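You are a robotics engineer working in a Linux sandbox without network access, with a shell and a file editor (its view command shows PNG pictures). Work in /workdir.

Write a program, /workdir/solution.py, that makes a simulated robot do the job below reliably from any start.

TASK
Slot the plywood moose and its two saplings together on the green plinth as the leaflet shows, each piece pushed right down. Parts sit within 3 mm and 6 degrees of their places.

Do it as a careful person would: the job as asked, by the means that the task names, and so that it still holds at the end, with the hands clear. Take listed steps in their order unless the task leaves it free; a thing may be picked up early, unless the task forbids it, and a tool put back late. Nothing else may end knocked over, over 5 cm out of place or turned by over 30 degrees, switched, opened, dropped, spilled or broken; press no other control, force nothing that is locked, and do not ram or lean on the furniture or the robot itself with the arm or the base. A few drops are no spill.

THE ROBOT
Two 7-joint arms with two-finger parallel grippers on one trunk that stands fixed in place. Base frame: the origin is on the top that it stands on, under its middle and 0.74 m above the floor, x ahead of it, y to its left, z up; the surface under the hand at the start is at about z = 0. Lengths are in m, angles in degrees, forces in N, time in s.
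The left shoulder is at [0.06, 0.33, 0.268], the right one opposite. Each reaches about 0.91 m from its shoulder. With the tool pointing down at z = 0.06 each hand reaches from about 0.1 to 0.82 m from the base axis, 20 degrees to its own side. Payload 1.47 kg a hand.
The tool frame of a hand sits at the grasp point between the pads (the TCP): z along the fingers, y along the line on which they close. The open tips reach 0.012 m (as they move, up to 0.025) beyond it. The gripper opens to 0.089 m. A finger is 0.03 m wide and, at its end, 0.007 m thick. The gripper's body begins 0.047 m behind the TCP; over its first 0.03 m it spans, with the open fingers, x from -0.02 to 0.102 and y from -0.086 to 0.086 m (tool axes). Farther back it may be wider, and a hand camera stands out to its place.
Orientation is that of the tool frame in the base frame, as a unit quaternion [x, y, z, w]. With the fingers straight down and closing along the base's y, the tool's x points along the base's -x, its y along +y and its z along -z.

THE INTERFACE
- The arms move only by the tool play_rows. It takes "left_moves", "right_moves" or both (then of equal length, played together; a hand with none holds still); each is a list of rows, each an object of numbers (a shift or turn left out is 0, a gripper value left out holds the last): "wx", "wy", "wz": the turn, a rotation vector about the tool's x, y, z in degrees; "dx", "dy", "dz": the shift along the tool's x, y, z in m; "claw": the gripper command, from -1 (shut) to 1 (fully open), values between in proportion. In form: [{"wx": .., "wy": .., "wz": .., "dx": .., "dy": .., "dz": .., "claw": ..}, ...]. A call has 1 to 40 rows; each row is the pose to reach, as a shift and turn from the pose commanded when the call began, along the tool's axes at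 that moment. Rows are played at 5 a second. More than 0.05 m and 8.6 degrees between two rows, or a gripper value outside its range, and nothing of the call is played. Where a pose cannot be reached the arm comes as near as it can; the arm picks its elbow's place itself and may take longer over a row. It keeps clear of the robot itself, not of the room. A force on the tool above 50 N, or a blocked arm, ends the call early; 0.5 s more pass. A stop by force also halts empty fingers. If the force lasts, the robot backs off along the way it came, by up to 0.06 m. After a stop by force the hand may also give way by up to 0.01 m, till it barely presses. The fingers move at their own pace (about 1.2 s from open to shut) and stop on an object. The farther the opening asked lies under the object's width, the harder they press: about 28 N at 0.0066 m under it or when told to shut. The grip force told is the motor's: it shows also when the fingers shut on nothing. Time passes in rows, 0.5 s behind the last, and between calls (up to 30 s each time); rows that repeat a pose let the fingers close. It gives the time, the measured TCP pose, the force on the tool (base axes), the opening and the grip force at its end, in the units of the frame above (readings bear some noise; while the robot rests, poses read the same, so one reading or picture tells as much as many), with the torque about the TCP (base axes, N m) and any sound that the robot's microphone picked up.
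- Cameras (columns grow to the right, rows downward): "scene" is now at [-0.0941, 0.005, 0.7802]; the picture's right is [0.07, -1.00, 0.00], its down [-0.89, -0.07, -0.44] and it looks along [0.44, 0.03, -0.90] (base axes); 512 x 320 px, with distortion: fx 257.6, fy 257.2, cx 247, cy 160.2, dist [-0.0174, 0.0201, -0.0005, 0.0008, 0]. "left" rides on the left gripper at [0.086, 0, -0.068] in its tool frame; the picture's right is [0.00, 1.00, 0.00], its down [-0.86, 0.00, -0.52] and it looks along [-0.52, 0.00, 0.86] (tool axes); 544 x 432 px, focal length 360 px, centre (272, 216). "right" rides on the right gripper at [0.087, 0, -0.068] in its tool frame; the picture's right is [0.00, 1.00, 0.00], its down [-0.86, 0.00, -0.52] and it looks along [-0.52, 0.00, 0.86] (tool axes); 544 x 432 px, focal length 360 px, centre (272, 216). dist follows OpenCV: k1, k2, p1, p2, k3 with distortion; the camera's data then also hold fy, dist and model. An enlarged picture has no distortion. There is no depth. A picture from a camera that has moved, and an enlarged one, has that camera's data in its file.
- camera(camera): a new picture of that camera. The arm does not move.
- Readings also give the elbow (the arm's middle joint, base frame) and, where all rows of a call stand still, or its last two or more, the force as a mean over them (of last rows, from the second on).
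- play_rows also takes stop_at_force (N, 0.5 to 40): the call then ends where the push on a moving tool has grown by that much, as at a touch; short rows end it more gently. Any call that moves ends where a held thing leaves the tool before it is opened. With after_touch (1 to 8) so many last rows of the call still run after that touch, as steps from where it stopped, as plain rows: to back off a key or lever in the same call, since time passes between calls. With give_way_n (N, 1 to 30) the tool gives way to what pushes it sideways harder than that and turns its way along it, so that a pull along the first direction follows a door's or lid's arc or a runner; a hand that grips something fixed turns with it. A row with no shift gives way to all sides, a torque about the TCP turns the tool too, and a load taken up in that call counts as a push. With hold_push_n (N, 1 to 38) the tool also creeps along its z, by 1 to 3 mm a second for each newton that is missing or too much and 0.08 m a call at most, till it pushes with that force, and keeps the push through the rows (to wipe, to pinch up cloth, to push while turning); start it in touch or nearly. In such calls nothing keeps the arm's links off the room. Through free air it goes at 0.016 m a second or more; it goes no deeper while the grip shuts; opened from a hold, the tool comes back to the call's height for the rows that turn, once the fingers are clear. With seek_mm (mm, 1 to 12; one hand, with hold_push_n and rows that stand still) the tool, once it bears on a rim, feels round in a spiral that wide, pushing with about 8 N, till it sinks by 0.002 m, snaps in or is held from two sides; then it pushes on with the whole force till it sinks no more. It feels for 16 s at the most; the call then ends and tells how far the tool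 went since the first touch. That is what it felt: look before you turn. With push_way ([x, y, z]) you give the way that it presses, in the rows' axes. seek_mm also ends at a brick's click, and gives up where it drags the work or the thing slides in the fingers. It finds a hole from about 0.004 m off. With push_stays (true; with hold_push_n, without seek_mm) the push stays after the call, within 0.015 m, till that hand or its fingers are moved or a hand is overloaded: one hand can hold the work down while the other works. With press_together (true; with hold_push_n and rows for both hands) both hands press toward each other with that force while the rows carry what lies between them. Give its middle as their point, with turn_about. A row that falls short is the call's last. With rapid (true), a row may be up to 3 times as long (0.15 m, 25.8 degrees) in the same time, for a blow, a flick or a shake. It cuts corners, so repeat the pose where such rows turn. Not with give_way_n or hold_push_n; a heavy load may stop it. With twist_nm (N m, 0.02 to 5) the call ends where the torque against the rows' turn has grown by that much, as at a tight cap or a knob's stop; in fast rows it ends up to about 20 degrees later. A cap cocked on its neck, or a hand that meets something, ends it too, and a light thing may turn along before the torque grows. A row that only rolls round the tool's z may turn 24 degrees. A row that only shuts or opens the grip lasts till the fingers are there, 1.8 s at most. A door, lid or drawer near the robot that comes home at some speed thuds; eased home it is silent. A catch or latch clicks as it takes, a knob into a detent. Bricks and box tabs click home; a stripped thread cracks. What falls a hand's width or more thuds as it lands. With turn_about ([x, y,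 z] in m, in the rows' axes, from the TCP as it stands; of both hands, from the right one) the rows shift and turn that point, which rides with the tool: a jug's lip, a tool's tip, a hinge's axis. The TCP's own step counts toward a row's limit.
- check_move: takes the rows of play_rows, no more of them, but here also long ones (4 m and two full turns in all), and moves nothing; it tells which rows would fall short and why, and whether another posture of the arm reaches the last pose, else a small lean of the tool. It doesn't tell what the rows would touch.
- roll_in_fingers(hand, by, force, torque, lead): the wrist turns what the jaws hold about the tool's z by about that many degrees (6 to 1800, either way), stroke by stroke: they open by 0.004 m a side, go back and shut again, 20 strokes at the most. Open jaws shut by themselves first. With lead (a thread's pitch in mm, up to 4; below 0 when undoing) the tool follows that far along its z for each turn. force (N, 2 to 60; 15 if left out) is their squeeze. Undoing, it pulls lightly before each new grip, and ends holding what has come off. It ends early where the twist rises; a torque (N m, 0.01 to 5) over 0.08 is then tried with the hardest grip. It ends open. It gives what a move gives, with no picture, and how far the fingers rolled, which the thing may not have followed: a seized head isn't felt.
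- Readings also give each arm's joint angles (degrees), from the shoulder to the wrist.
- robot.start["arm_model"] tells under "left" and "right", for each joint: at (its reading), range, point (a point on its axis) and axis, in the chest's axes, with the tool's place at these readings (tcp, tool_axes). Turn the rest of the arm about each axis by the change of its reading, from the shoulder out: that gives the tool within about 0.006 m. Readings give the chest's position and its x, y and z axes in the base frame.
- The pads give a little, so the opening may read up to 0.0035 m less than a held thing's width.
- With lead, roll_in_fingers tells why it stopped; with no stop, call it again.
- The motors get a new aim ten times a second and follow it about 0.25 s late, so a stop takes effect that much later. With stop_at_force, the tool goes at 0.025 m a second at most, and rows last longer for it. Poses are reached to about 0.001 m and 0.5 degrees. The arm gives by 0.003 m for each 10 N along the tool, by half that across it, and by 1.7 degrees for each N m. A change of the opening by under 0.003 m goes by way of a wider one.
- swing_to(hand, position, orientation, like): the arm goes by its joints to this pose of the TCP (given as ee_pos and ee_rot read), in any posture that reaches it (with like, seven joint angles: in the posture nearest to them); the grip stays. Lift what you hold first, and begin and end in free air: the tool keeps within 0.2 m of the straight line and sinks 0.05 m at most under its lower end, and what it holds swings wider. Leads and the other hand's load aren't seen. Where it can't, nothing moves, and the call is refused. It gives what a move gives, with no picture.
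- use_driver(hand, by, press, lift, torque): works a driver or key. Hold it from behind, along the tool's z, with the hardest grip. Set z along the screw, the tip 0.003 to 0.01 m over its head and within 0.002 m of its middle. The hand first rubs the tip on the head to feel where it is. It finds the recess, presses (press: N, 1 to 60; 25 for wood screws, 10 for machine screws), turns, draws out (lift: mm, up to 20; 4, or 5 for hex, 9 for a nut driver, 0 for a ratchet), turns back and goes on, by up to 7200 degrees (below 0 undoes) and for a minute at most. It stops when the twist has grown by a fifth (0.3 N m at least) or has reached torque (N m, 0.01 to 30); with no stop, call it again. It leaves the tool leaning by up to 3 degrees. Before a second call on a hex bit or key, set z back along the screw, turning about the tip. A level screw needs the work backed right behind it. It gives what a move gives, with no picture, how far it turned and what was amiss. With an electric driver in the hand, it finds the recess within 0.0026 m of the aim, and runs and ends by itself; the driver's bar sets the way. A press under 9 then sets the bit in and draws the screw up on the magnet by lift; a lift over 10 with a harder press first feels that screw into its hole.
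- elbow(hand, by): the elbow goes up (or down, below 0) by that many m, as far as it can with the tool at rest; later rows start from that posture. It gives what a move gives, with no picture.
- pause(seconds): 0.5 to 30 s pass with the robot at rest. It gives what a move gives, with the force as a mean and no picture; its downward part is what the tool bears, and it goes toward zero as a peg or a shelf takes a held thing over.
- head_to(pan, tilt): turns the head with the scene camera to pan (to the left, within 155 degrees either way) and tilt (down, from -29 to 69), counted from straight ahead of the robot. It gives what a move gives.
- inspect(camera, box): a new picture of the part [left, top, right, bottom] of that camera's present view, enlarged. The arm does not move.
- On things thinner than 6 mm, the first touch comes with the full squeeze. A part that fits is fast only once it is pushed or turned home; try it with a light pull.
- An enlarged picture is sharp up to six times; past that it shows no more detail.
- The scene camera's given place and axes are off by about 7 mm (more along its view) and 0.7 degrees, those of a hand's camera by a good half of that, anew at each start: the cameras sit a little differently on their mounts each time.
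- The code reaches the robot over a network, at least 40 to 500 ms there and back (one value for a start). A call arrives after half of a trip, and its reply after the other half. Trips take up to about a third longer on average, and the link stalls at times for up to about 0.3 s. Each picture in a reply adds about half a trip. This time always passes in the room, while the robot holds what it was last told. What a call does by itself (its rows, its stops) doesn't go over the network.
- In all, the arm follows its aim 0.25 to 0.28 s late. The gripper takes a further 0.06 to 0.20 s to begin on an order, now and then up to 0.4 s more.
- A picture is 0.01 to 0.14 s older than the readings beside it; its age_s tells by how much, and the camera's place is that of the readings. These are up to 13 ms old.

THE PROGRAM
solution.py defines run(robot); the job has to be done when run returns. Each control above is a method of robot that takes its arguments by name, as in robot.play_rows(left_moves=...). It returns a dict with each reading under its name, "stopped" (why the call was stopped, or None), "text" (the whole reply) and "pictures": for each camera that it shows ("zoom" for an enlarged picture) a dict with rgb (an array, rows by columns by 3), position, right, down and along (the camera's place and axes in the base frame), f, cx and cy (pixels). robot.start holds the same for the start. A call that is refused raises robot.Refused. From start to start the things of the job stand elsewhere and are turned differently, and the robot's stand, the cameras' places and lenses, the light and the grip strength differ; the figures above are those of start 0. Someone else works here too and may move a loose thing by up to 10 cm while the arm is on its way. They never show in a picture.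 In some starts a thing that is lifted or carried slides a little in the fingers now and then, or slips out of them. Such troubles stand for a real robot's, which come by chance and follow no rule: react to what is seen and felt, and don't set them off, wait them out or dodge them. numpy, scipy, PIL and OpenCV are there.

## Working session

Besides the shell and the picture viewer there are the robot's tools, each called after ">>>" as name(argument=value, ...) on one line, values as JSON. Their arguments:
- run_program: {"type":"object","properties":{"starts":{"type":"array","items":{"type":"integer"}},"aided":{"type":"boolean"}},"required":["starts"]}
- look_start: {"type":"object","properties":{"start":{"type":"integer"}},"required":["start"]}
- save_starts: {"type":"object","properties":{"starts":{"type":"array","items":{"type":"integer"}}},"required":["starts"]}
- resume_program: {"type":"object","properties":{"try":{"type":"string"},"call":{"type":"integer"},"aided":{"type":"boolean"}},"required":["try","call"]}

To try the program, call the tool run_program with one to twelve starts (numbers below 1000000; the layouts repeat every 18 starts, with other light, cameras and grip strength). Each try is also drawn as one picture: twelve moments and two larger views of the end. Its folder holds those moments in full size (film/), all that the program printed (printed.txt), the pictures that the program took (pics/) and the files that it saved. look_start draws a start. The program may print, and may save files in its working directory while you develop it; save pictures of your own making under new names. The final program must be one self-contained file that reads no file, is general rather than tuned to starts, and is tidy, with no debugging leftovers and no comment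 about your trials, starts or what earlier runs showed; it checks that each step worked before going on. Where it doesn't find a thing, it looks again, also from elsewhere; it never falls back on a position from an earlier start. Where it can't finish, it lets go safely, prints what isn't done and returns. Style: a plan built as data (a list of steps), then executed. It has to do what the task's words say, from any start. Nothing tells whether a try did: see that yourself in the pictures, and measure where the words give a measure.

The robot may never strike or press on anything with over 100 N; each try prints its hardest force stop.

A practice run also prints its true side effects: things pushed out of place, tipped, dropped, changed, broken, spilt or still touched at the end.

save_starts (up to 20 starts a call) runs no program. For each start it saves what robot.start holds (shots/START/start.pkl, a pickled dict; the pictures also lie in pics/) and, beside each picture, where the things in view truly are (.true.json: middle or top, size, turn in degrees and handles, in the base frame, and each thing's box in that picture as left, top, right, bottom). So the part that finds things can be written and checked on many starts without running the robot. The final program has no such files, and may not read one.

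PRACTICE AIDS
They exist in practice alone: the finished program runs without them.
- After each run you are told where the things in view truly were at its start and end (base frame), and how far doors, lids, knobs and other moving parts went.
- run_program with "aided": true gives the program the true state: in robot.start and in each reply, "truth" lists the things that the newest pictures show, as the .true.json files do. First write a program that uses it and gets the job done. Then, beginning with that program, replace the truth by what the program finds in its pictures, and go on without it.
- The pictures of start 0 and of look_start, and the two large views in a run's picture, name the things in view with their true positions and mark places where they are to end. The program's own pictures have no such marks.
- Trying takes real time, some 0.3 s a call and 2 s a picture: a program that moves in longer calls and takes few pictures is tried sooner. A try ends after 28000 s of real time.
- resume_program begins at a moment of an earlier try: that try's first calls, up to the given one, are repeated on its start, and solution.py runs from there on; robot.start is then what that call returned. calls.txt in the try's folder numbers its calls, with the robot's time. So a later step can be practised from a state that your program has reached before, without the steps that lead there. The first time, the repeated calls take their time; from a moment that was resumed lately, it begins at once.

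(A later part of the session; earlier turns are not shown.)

View /workdir/tmp/a.png

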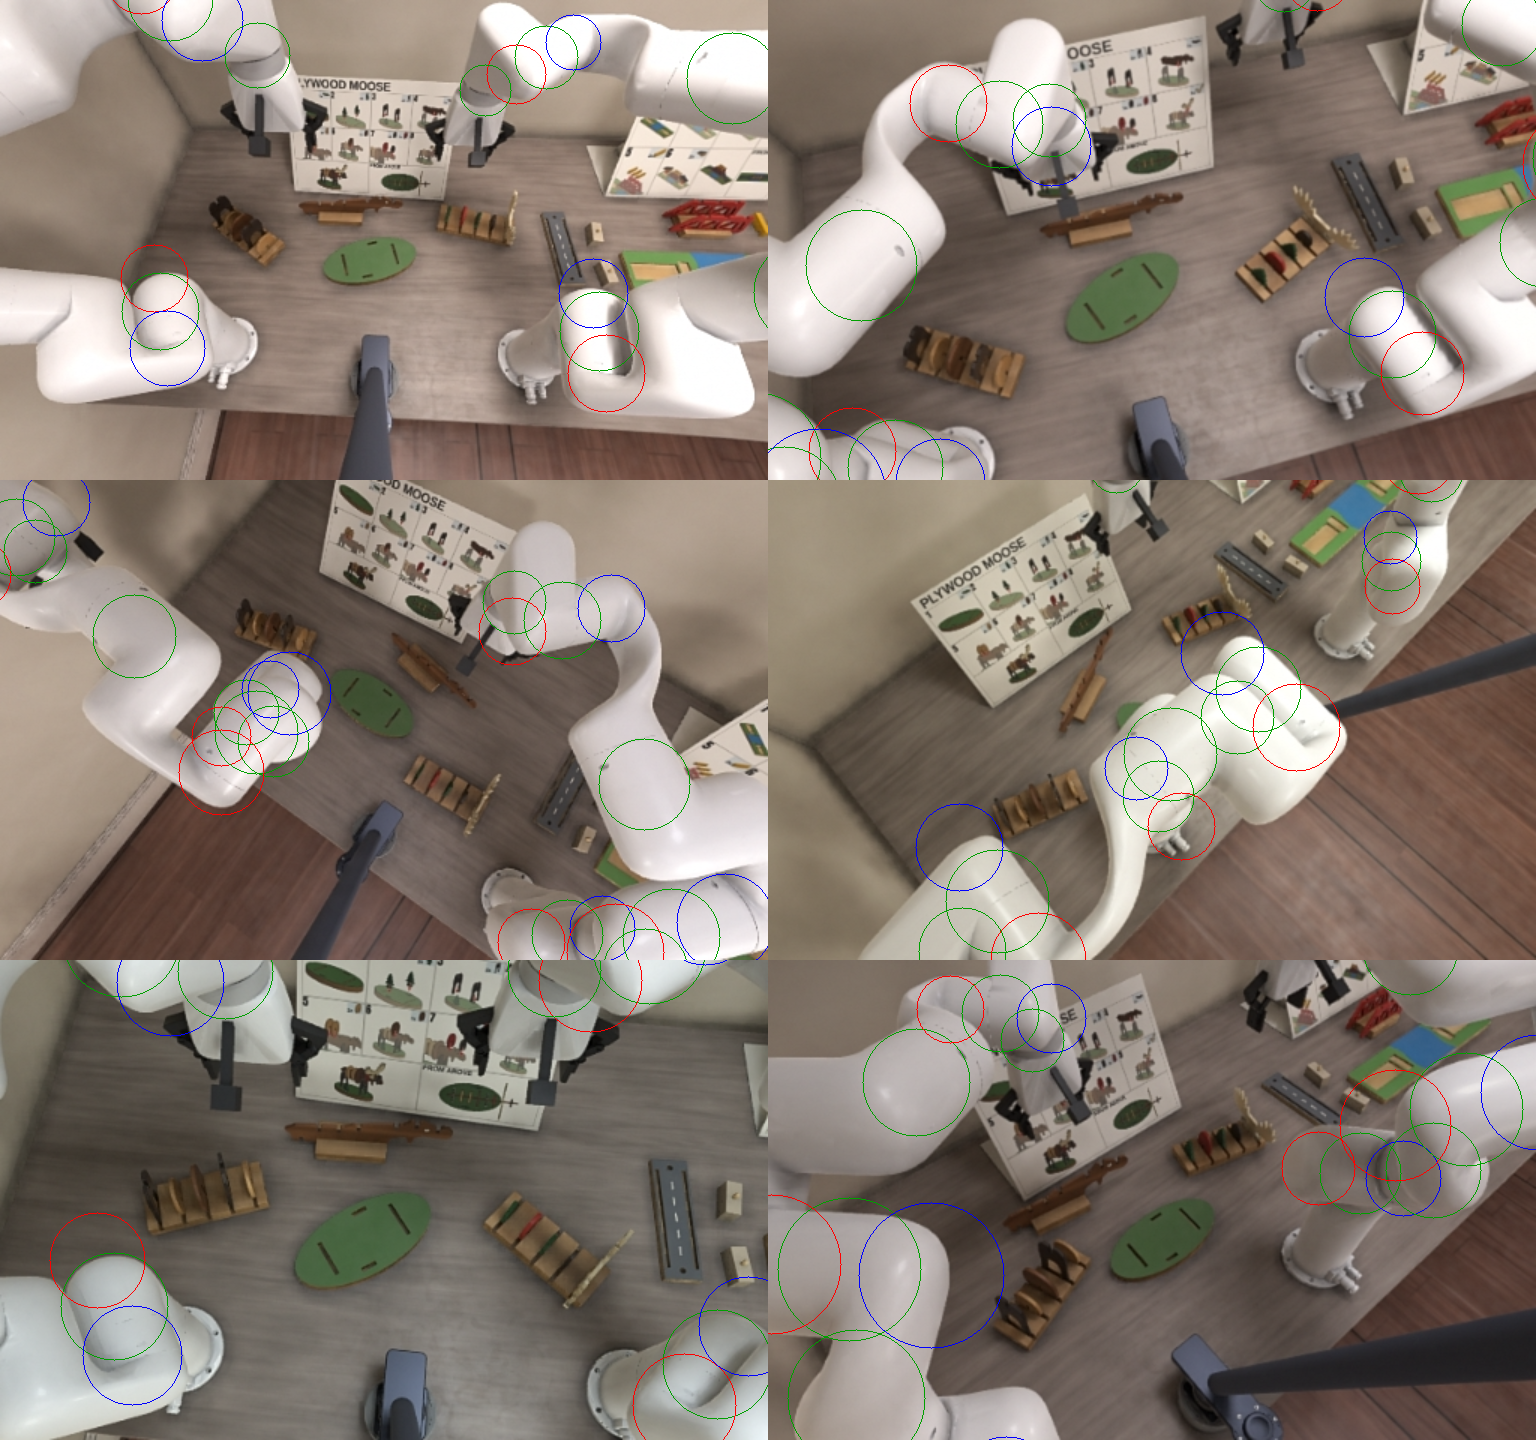

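```bash
cd /workdir; mkdir -p src; cat > src/10_geometry.py <<'EOF'
# ---------------------------------------------------------------- geometry

MM = 0.001
UP = np.array([0.0, 0.0, 1.0])


def pose(position=(0, 0, 0), turn=None):
    matrix = np.eye(4)
    matrix[:3, 3] = position
    if turn is not None:
        matrix[:3, :3] = turn
    return matrix


def turn(axis, degrees):
    return Rotation.from_euler(axis, degrees, degrees=True).as_matrix()


def upright(x, y, z, yaw):
    return pose((x, y, z), turn("z", yaw))


def nudge(step):
    """The pose of a small step: a shift in metres, then a rotation vector in radians."""
    return pose(step[:3], Rotation.from_rotvec(step[3:]).as_matrix())


def step_between(first, second):
    """The step that leads from one pose to another, in the axes of the first."""
    change = inv(first) @ second
    return np.r_[change[:3, 3], Rotation.from_matrix(change[:3, :3]).as_rotvec()]


def gap_between(first, second):
    """How far two poses are apart: metres and degrees."""
    step = step_between(first, second)
    return norm(step[:3]), np.degrees(norm(step[3:]))


def moved(matrix, points):
    return np.asarray(points) @ matrix[:3, :3].T + matrix[:3, 3]


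def shifted(matrix, shift):
    return pose(matrix[:3, 3] + shift, matrix[:3, :3])


def yaw_of(matrix):
    return np.degrees(np.arctan2(matrix[1, 0], matrix[0, 0]))


def unit(vectors):
    return vectors / np.maximum(norm(vectors, axis=-1, keepdims=True), 1e-12)


class Shape:
    """A prism: closed loops in the x-z plane (mm; the outline, then holes), thick along y."""

    def __init__(self, loops, thickness, spacing=1.5):
        self.half = thickness * MM / 2
        self.loops = [self._wound(np.array(loop, float) * MM, hole=k > 0) for k, loop in enumerate(loops)]
        self.starts = np.vstack(self.loops)
        self.ends = np.vstack([np.roll(loop, -1, axis=0) for loop in self.loops])
        self.low, self.high = self.starts.min(axis=0), self.starts.max(axis=0)
        self.corners = np.array([(x, y, z) for x, z in self.loops[0] for y in (-self.half, self.half)])
        samples = np.array([sample for loop in self.loops for sample in self._edges(loop, spacing * MM)])
        self.points, self.tangents, self.face_a, self.face_b = samples.transpose(1, 0, 2)
        self.sharp = np.sum(self.face_a * self.face_b, axis=1) < 0.7

    @staticmethod
    def _wound(loop, hole):
        after = np.roll(loop, -1, axis=0)
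        clockwise = np.sum(loop[:, 0] * after[:, 1] - loop[:, 1] * after[:, 0]) < 0
        return loop if clockwise == hole else loop[::-1]

    def _edges(self, loop, spacing):
        """Points on the prism's edges, each with its tangent and the normals of its two faces."""
        def spread(length):
            count = max(1, round(length / spacing))
            return (np.arange(count) + 0.5) / count * length

        starts = np.insert(loop, 1, 0.0, axis=1)
        sides = np.roll(starts, -1, axis=0) - starts
        across = np.array([0.0, 1.0, 0.0])
        normals = np.cross(across, unit(sides))
        for k, (start, side) in enumerate(zip(starts, sides)):
            for face in (across, -across):
                for distance in spread(norm(side)):
                    yield start + unit(side) * distance + face * self.half, unit(side), normals[k], face
            for distance in spread(2 * self.half):
                yield start + across * (distance - self.half), across, normals[k], normals[k - 1]

    def hides(self, eye, points):
        """Whether the sight line to each point passes through the prism (all in the prism's axes)."""
        rays = points - eye
        rays[np.abs(rays) < 1e-9] = 1e-9
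        low = np.array([self.low[0], -self.half, self.low[1]]) + 0.05 * MM
        high = np.array([self.high[0], self.half, self.high[1]]) - 0.05 * MM
        first, second = (low - eye) / rays, (high - eye) / rays
        enter = np.maximum(np.minimum(first, second).max(axis=1), 0)
        leave = np.minimum(np.maximum(first, second).min(axis=1), 1 - 0.5 * MM / norm(rays, axis=1))
        hidden = enter < leave
        if hidden.any():
            ray = rays[hidden][:, None, ::2]
            side, start = self.ends - self.starts, self.starts - eye[::2]
            cross = ray[..., 0] * side[:, 1] - ray[..., 1] * side[:, 0]
            cross[np.abs(cross) < 1e-15] = 1e-15
            on_ray = (start[:, 0] * side[:, 1] - start[:, 1] * side[:, 0]) / cross
            on_side = (start[:, 0] * ray[..., 1] - start[:, 1] * ray[..., 0]) / cross
            beyond = (on_side >= 0) & (on_side < 1) & (on_ray > enter[hidden, None])
            begins_inside = beyond.sum(axis=1) % 2 == 1
            hidden[hidden] = begins_inside | (beyond & (on_ray < leave[hidden, None])).any(axis=1)
        return hidden


def rectangle(x, z, width, height):
    return [(x + dx * width / 2, z + dz * height / 2) for dx, dz in ((-1, -1), (1, -1), (1, 1), (-1, 1))]


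def ellipse(half_width, half_height, corners):
    angles = np.linspace(0, 2 * np.pi, corners, endpoint=False)
    return np.c_[half_width * np.cos(angles), half_height * np.sin(angles)]


def mirrored(right_half):
    return list(right_half) + [(-x, z) for x, z in reversed(right_half) if x != 0]
EOF
cat > src/00_head.py <<'EOF'
"""Slots the plywood moose and its two saplings together on the green plinth."""

import cv2
import numpy as np
from numpy.linalg import inv, norm
from scipy.spatial.transform import Rotation

EOF
cat > dev/ortho.py <<'EOF'
import numpy as np, cv2, pickle
from PIL import Image
def campose(pic):
    M=np.eye(4); M[:3,3]=pic['position']; A=np.c_[pic['right'],pic['down'],pic['along']]
    u,_,v=np.linalg.svd(A); M[:3,:3]=u@v; return M
def ortho(pic,M,origin,ex,ez,xr,zr,res,grid=10,off=0.5):
    xs=np.arange(xr[0],xr[1],res); zs=np.arange(zr[1],zr[0],-res)
    X,Z=np.meshgrid(xs,zs); P=origin+0.001*(X[...,None]*ex+Z[...,None]*ez)
    C=(P-M[:3,3])@M[:3,:3]
    u=pic['cx']+pic['f']*C[...,0]/C[...,2]-off; v=pic['cy']+pic['f']*C[...,1]/C[...,2]-off
    im=cv2.remap(pic['rgb'],u.astype(np.float32),v.astype(np.float32),cv2.INTER_CUBIC)
    return im
def ticks(im,xr,zr,res,grid=10,gain=1.0):
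    im=np.clip(255*(im/255.)**(1/gain),0,255).astype(np.uint8).copy()
    for x in np.arange(np.ceil(xr[0]/grid)*grid,xr[1],grid):
        for z in np.arange(np.ceil(zr[0]/grid)*grid,zr[1],grid):
            c=(int(round((x-xr[0])/res)),int(round((zr[1]-z)/res))); cv2.drawMarker(im,c,(0,255,255),0,5)
        cv2.putText(im,f'{x:.0f}',(int((x-xr[0])/res)-8,10),0,0.35,(255,255,255))
    for z in np.arange(np.ceil(zr[0]/grid)*grid,zr[1],grid): cv2.putText(im,f'{z:.0f}',(0,int((zr[1]-z)/res)+3),0,0.35,(255,255,255))
    return im
EOF
cat > tmp/t.py <<'EOF'
exec(open('dev/ortho.py').read())
pic=pickle.load(open('runs/004_start12/plinthz.pkl','rb'))['pic']
a=np.radians(-54); ex=np.array([np.cos(a),np.sin(a),0]); ez=np.array([-np.sin(a),np.cos(a),0])
im=ortho(pic,campose(pic),np.array([.254,.077,.022]),ex,ez,(-130,130),(-70,70),0.2)
Image.fromarray(ticks(im,(-130,130),(-70,70),0.2)).save('tmp/a.png')
EOF
python3 tmp/t.py
```

```text
(no output)
```

View /workdir/tmp/a.png

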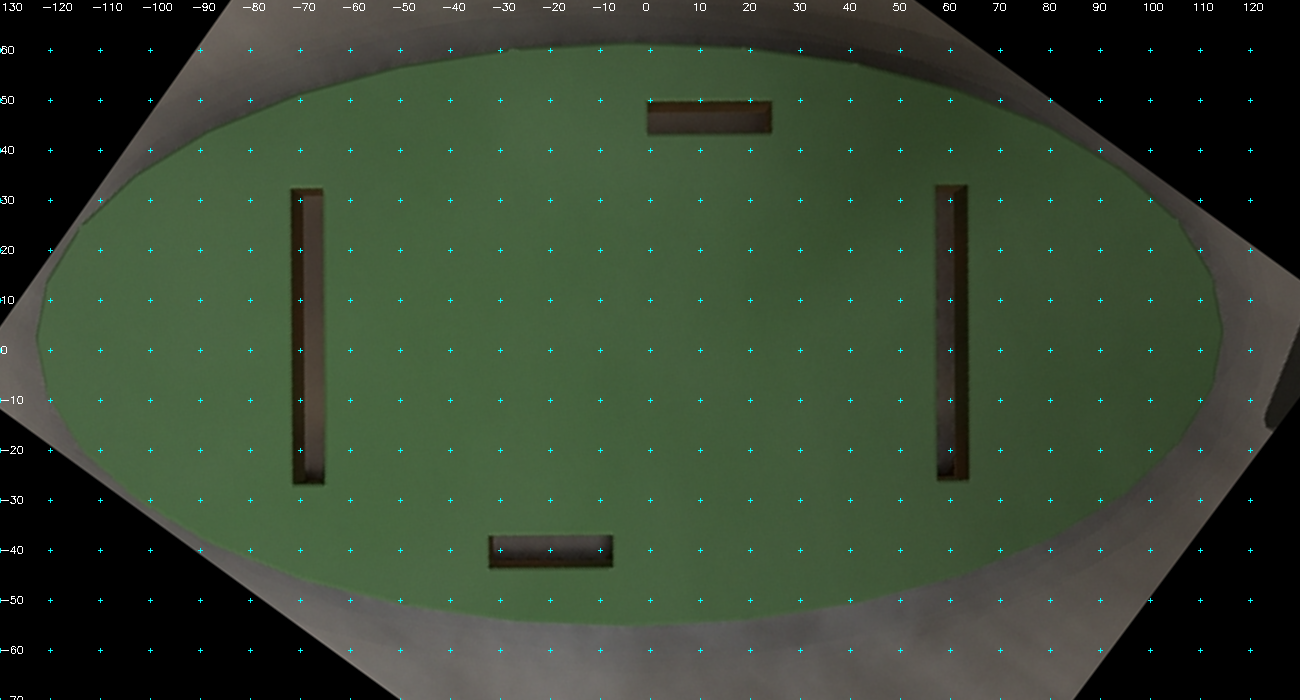

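```bash
cd /workdir; cat > src/30_vision.py <<'EOF'
# ---------------------------------------------------------------- fitting shapes to pictures


class Lens:
    """A hand camera: the correction to its stated place and axes, found by calibration."""

    def __init__(self):
        self.correction = np.eye(4)


class View:
    """One picture, with the camera that took it and the things that may stand in its way."""

    def __init__(self, picture, lens, blockers=()):
        left, _, right = np.linalg.svd(np.c_[picture["right"], picture["down"], picture["along"]])
        self.stated = pose(picture["position"], left @ right)
        self.lens, self.blockers = lens, list(blockers)
        self.focal = picture["f"]
        self.centre = np.array([picture["cx"], picture["cy"]]) - 0.5
        self.rgb = picture["rgb"].astype(np.float32)
        self.tones = cv2.GaussianBlur(np.log(self.rgb + 25), (0, 0), 0.7)
        self.size = np.array(self.rgb.shape[1::-1])

    @property
    def camera(self):
        return self.stated @ self.lens.correction

    def project(self, points):
        """Pixels and depths of points."""
        local = moved(inv(self.camera), points)
        depth = np.maximum(local[..., 2], 1e-3)
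        return self.centre + self.focal * local[..., :2] / depth[..., None], depth

    def contains(self, pixels, margin=2):
        return np.all((pixels > margin) & (pixels < self.size - 1 - margin), axis=-1)

    def sees(self, points, scene):
        pixels, depth = self.project(points)
        seen = self.contains(pixels) & (depth > 0.02)
        for part in list(scene) + self.blockers:
            back = inv(part.pose)
            seen[seen] = ~part.shape.hides(moved(back, self.camera[:3, 3]), moved(back, points[seen]))
        return seen


class Part:
    """A shape at a pose."""

    def __init__(self, name, shape, place):
        self.name, self.shape, self.pose = name, shape, place


def sample(image, pixels):
    """The image's values at any array of pixel positions."""
    flat = pixels.reshape(-1, 2).astype(np.float32)
    grid = np.pad(flat, ((0, -len(flat) % 512 + 512), (0, 0))).reshape(-1, 512, 2)
    values = cv2.remap(image, grid, None, cv2.INTER_LINEAR, borderMode=cv2.BORDER_REPLICATE)
    return values.reshape(grid.shape[0] * 512, -1)[:len(flat)].reshape(*pixels.shape[:-1], -1)


def visible_edges(view, parts, scene):
    """Points and tangents of the parts' outlines and sharp edges that the view should show."""
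    points, tangents = [], []
    for part in parts:
        shape = part.shape
        sight = unit(moved(inv(part.pose), view.camera[:3, 3]) - shape.points)
        first, second = np.sum(sight * shape.face_a, axis=1), np.sum(sight * shape.face_b, axis=1)
        outline = first * second < 0
        crease = shape.sharp & (first > 0) & (second > 0)
        keep = (outline | crease) & (np.abs(np.sum(sight * shape.tangents, axis=1)) < 0.97)
        points.append(moved(part.pose, shape.points[keep]))
        tangents.append(shape.tangents[keep] @ part.pose[:3, :3].T)
    points, tangents = np.vstack(points), np.vstack(tangents)
    seen = view.sees(points, list(parts) + [other for other in scene if other not in parts])
    return points[seen], tangents[seen]


def edge_profiles(view, points, tangents, reach):
    """Each point's pixel, its edge's normal in the picture, and the contrast along that normal."""
    pixels, _ = view.project(points)
    along = unit(view.project(points + tangents * 0.1 * MM)[0] - pixels)
    normals = along[:, ::-1] * (1, -1)
    across = np.arange(-reach - 1, reach + 2)[None, :, None, None] * normals[:, None, None]
    aside = np.array([-2.0, -1.0, 0.0, 1.0, 2.0])[None, None, :, None] * along[:, None, None]
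    tones = sample(view.tones, pixels[:, None, None] + across + aside).mean(axis=2)
    return pixels, normals, norm(tones[:, 2:] - tones[:, :-2], axis=-1)


def pixels_per_metre(view, points):
    return view.focal / np.median(view.project(points)[1])


def match_edges(view, points, tangents, reach):
    """For each point: the normal, the signed pixels to the edge found within reach (m), its weight."""
    span = int(np.clip(np.ceil(reach * pixels_per_metre(view, points)), 2, 40)) + 1
    _, normals, contrast = edge_profiles(view, points, tangents, span)
    before, here, after = contrast[:, :-2], contrast[:, 1:-1], contrast[:, 2:]
    offsets = np.arange(-span + 1, span)
    peaks = (here >= before) & (here > after) & (here > 0.03)
    merit = peaks * here / (here + 0.15) * np.exp(-(offsets / span) ** 2)
    rows, best = np.arange(len(points)), merit.argmax(axis=1)
    before, here, after = before[rows, best], here[rows, best], after[rows, best]
    fraction = 0.5 * (after - before) / np.maximum(2 * here - before - after, 1e-6)
    weights = peaks[rows, best] * here / (here + 0.15)
    return normals, offsets[best] + np.clip(fraction, -0.5, 0.5), weights


def pixel_slopes(view, points, normals, frame):
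    """How fast each point's pixel moves along its normal as the points step in the given frame."""
    camera = view.camera
    x, y, z = moved(inv(camera), points).T
    pull = np.c_[normals[:, 0], normals[:, 1], -(normals[:, 0] * x + normals[:, 1] * y) / z]
    pull = (view.focal * pull / z[:, None]) @ camera[:3, :3].T @ frame[:3, :3]
    return np.c_[pull, np.cross(moved(inv(frame), points), pull)]


def carry(parts, old, new):
    """Moves parts along with a frame that goes from old to new."""
    change = new @ inv(old)
    for part in parts:
        part.pose = change @ part.pose


def spread(shift, degrees):
    """Standard deviations of a pose, from millimetres and degrees along and about x, y, z."""
    return np.maximum(np.r_[np.broadcast_to(shift, 3) * MM, np.radians(np.broadcast_to(degrees, 3))], 1e-6)


def fit(parts, views, scene, doubt, reaches=(2.0, 1.0, 0.5, 0.3), expected=None, lenses=()):
    """Moves parts as one, in the axes of the first, until their edges lie on those in the views.

    doubt tells how far they may be from the expected pose. Lenses given are calibrated too.
    """
    lead = parts[0]
    expected = lead.pose.copy() if expected is None else expected
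    stiffness = np.concatenate([doubt] + [spread(4, 0.6)] * len(lenses)) ** -2.0
    for reach in reaches:
        edges = [visible_edges(view, parts, scene) for view in views]
        began = lead.pose.copy()
        for _ in range(3):
            strain = [step_between(expected, lead.pose)]
            strain += [step_between(np.eye(4), lens.correction) for lens in lenses]
            normal, pull = np.diag(stiffness), -stiffness * np.concatenate(strain)
            change = lead.pose @ inv(began)
            for view, (points, tangents) in zip(views, edges):
                if len(points) < 5:
                    continue
                points, tangents = moved(change, points), tangents @ change[:3, :3].T
                normals, offsets, weights = match_edges(view, points, tangents, reach * MM)
                slopes = np.zeros((len(points), len(stiffness)))
                slopes[:, :6] = pixel_slopes(view, points, normals, lead.pose)
                if view.lens in lenses:
                    first = 6 + 6 * lenses.index(view.lens)
                    slopes[:, first:first + 6] = -pixel_slopes(view, points, normals, view.camera)
                scale = max(0.4, 0.35 * reach * MM * pixels_per_metre(view, points))
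                weights = weights / (1 + (offsets / scale) ** 2) ** 2 / (2 * scale) ** 2
                normal += slopes.T @ (slopes * weights[:, None])
                pull += slopes.T @ (weights * offsets)
            step = np.linalg.solve(normal, pull)
            carry(parts, lead.pose, lead.pose @ nudge(step[:6]))
            for lens, lens_step in zip(lenses, step[6:].reshape(-1, 6)):
                lens.correction = lens.correction @ nudge(lens_step)
    return agreement(parts, views, scene)


def agreement(parts, views, scene, slack=0.3 * MM):
    """The share of the parts' visible edges that the views show in their places."""
    hits = []
    for view in views:
        points, tangents = visible_edges(view, parts, scene)
        if len(points) >= 5:
            _, offsets, weights = match_edges(view, points, tangents, slack)
            hits.append((weights > 0.2) & (np.abs(offsets) < max(0.8, slack * pixels_per_metre(view, points))))
    hits = np.concatenate(hits) if hits else []
    return float(np.mean(hits)) if len(hits) >= 20 else 0.0
EOF
cat > dev/devlib.py <<'EOF'
import glob,sys,pickle,os
from PIL import Image
for f in sorted(glob.glob('/workdir/src/*.py')): exec(compile(open(f).read(),f,'exec'))
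np.set_printoptions(precision=3,suppress=True,linewidth=160)
def draw(view,parts,scene,scale=1,gain=1.3,reach=0.5e-3):
    im=np.clip(255*(view.rgb/255)**(1/gain),0,255).astype(np.uint8)
    im=cv2.resize(im,None,fx=scale,fy=scale,interpolation=cv2.INTER_CUBIC)
    p,t=visible_edges(view,parts,scene)
    if len(p)>4:
        n,o,w=match_edges(view,p,t,reach); px,_=view.project(p); ppm=pixels_per_metre(view,p)
        for q,oo,ww in zip(px,o,w):
            ok=ww>0.2 and abs(oo)<max(0.8,0.3e-3*ppm)
            c=((q+0.5)*scale-0.5).round().astype(int)
            im[max(c[1],0):c[1]+1+(scale>1),max(c[0],0):c[0]+1+(scale>1)]=(0,255,255) if ok else (255,0,255)
    return im
def sheet(ims,cols,out='/workdir/tmp/a.png',rot=False):
    h=max(i.shape[0] for i in ims); w=max(i.shape[1] for i in ims)
    W=np.zeros((h*((len(ims)+cols-1)//cols),w*cols,3),np.uint8)
    for k,i in enumerate(ims):
        if rot: i=i[::-1,::-1]
        W[(k//cols)*h:(k//cols)*h+i.shape[0],(k%cols)*w:(k%cols)*w+i.shape[1]]=i
    Image.fromarray(W).save(out)
EOF
cat > tmp/t.py <<'EOF'
exec(open('dev/devlib.py').read())
import time
def mk(a=118,b=58,lx=64,lw=6.6,ll=58.6,sx=16,sy=43,sl=24.6,sw=6.6):
    return Shape([ellipse(a,b,32),rectangle(lx,0,lw,ll),rectangle(-lx,0,lw,ll),rectangle(sx,sy,sl,sw),rectangle(-sx,-sy,sl,sw)],22)
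L={'r':Lens(),'l':Lens()}
V=[View(pickle.load(open(f'runs/005_start12/c{h}{i}.pkl','rb'))['pic'],L[h]) for h in 'rl' for i in range(6)]
V+=[View(pickle.load(open(f'runs/004_start12/{n}.pkl','rb'))['pic'],L['r']) for n in('plinth','plinthz')]
P=Part('plinth',mk(),upright(.254,.077,.011,-54)@pose(turn=turn('x',-90)))
t=time.time()
print(fit([P],V,[],spread((5,0,5),(0,2,0)),reaches=(8,6,4,3,2,1,0.5,0.3,0.3),lenses=list(L.values())),time.time()-t)
print(P.pose[:3,3]*1000,yaw_of(P.pose))
for l in L.values(): s=step_between(np.eye(4),l.correction); print(s[:3]*1000,np.degrees(s[3:]))
for v in V:
    p,tt=visible_edges(v,[P],[]); n,o,w=match_edges(v,p,tt,0.5e-3); g=(w>0.4)&(abs(o)<1.5)
    A=n[g]; sh=np.linalg.lstsq(A,o[g],rcond=None)[0]
    print(len(p),g.sum(),'rms',o[g].std().round(3),'shift px',sh,'mm',sh/pixels_per_metre(v,p)*1000)
sheet([draw(V[i],[P],[]) for i in (0,1,2,6,7,13)],3)
pickle.dump({h:l.correction for h,l in L.items()},open('tmp/cal12.pkl','wb'))
EOF
python3 tmp/t.py
```

```text
0.7447012647187091 2.6920623779296875
[254.229  76.665  11.   ] -53.68983524770149
[-4.923  0.852  1.531] [ 0.147 -0.098  0.073]
[1.463 0.273 6.546] [-0.01   0.106  0.082]
808 728 rms 0.468 shift px [ 0.138 -0.17 ] mm [ 0.096 -0.118]
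862 779 rms 0.424 shift px [-0.199  0.101] mm [-0.136  0.069]
703 676 rms 0.38 shift px [-0.119  0.177] mm [-0.073  0.108]
944 849 rms 0.492 shift px [-0.073  0.277] mm [-0.061  0.232]
758 708 rms 0.458 shift px [-0.134 -0.338] mm [-0.09  -0.229]
885 784 rms 0.641 shift px [0.432 0.384] mm [0.278 0.247]
775 676 rms 0.499 shift px [-0.052 -0.244] mm [-0.035 -0.165]
860 700 rms 0.654 shift px [0.089 0.631] mm [0.059 0.421]
884 850 rms 0.61 shift px [ 0.179 -0.329] mm [ 0.104 -0.191]
755 708 rms 0.456 shift px [-0.045 -0.065] mm [-0.037 -0.054]
867 768 rms 0.603 shift px [0.136 0.092] mm [0.093 0.063]
788 751 rms 0.525 shift px [0.004 0.065] mm [0.002 0.037]
783 672 rms 0.424 shift px [ 0.149 -0.091] mm [ 0.116 -0.071]
793 658 rms 0.494 shift px [ 0.025 -0.122] mm [ 0.01  -0.049]
```

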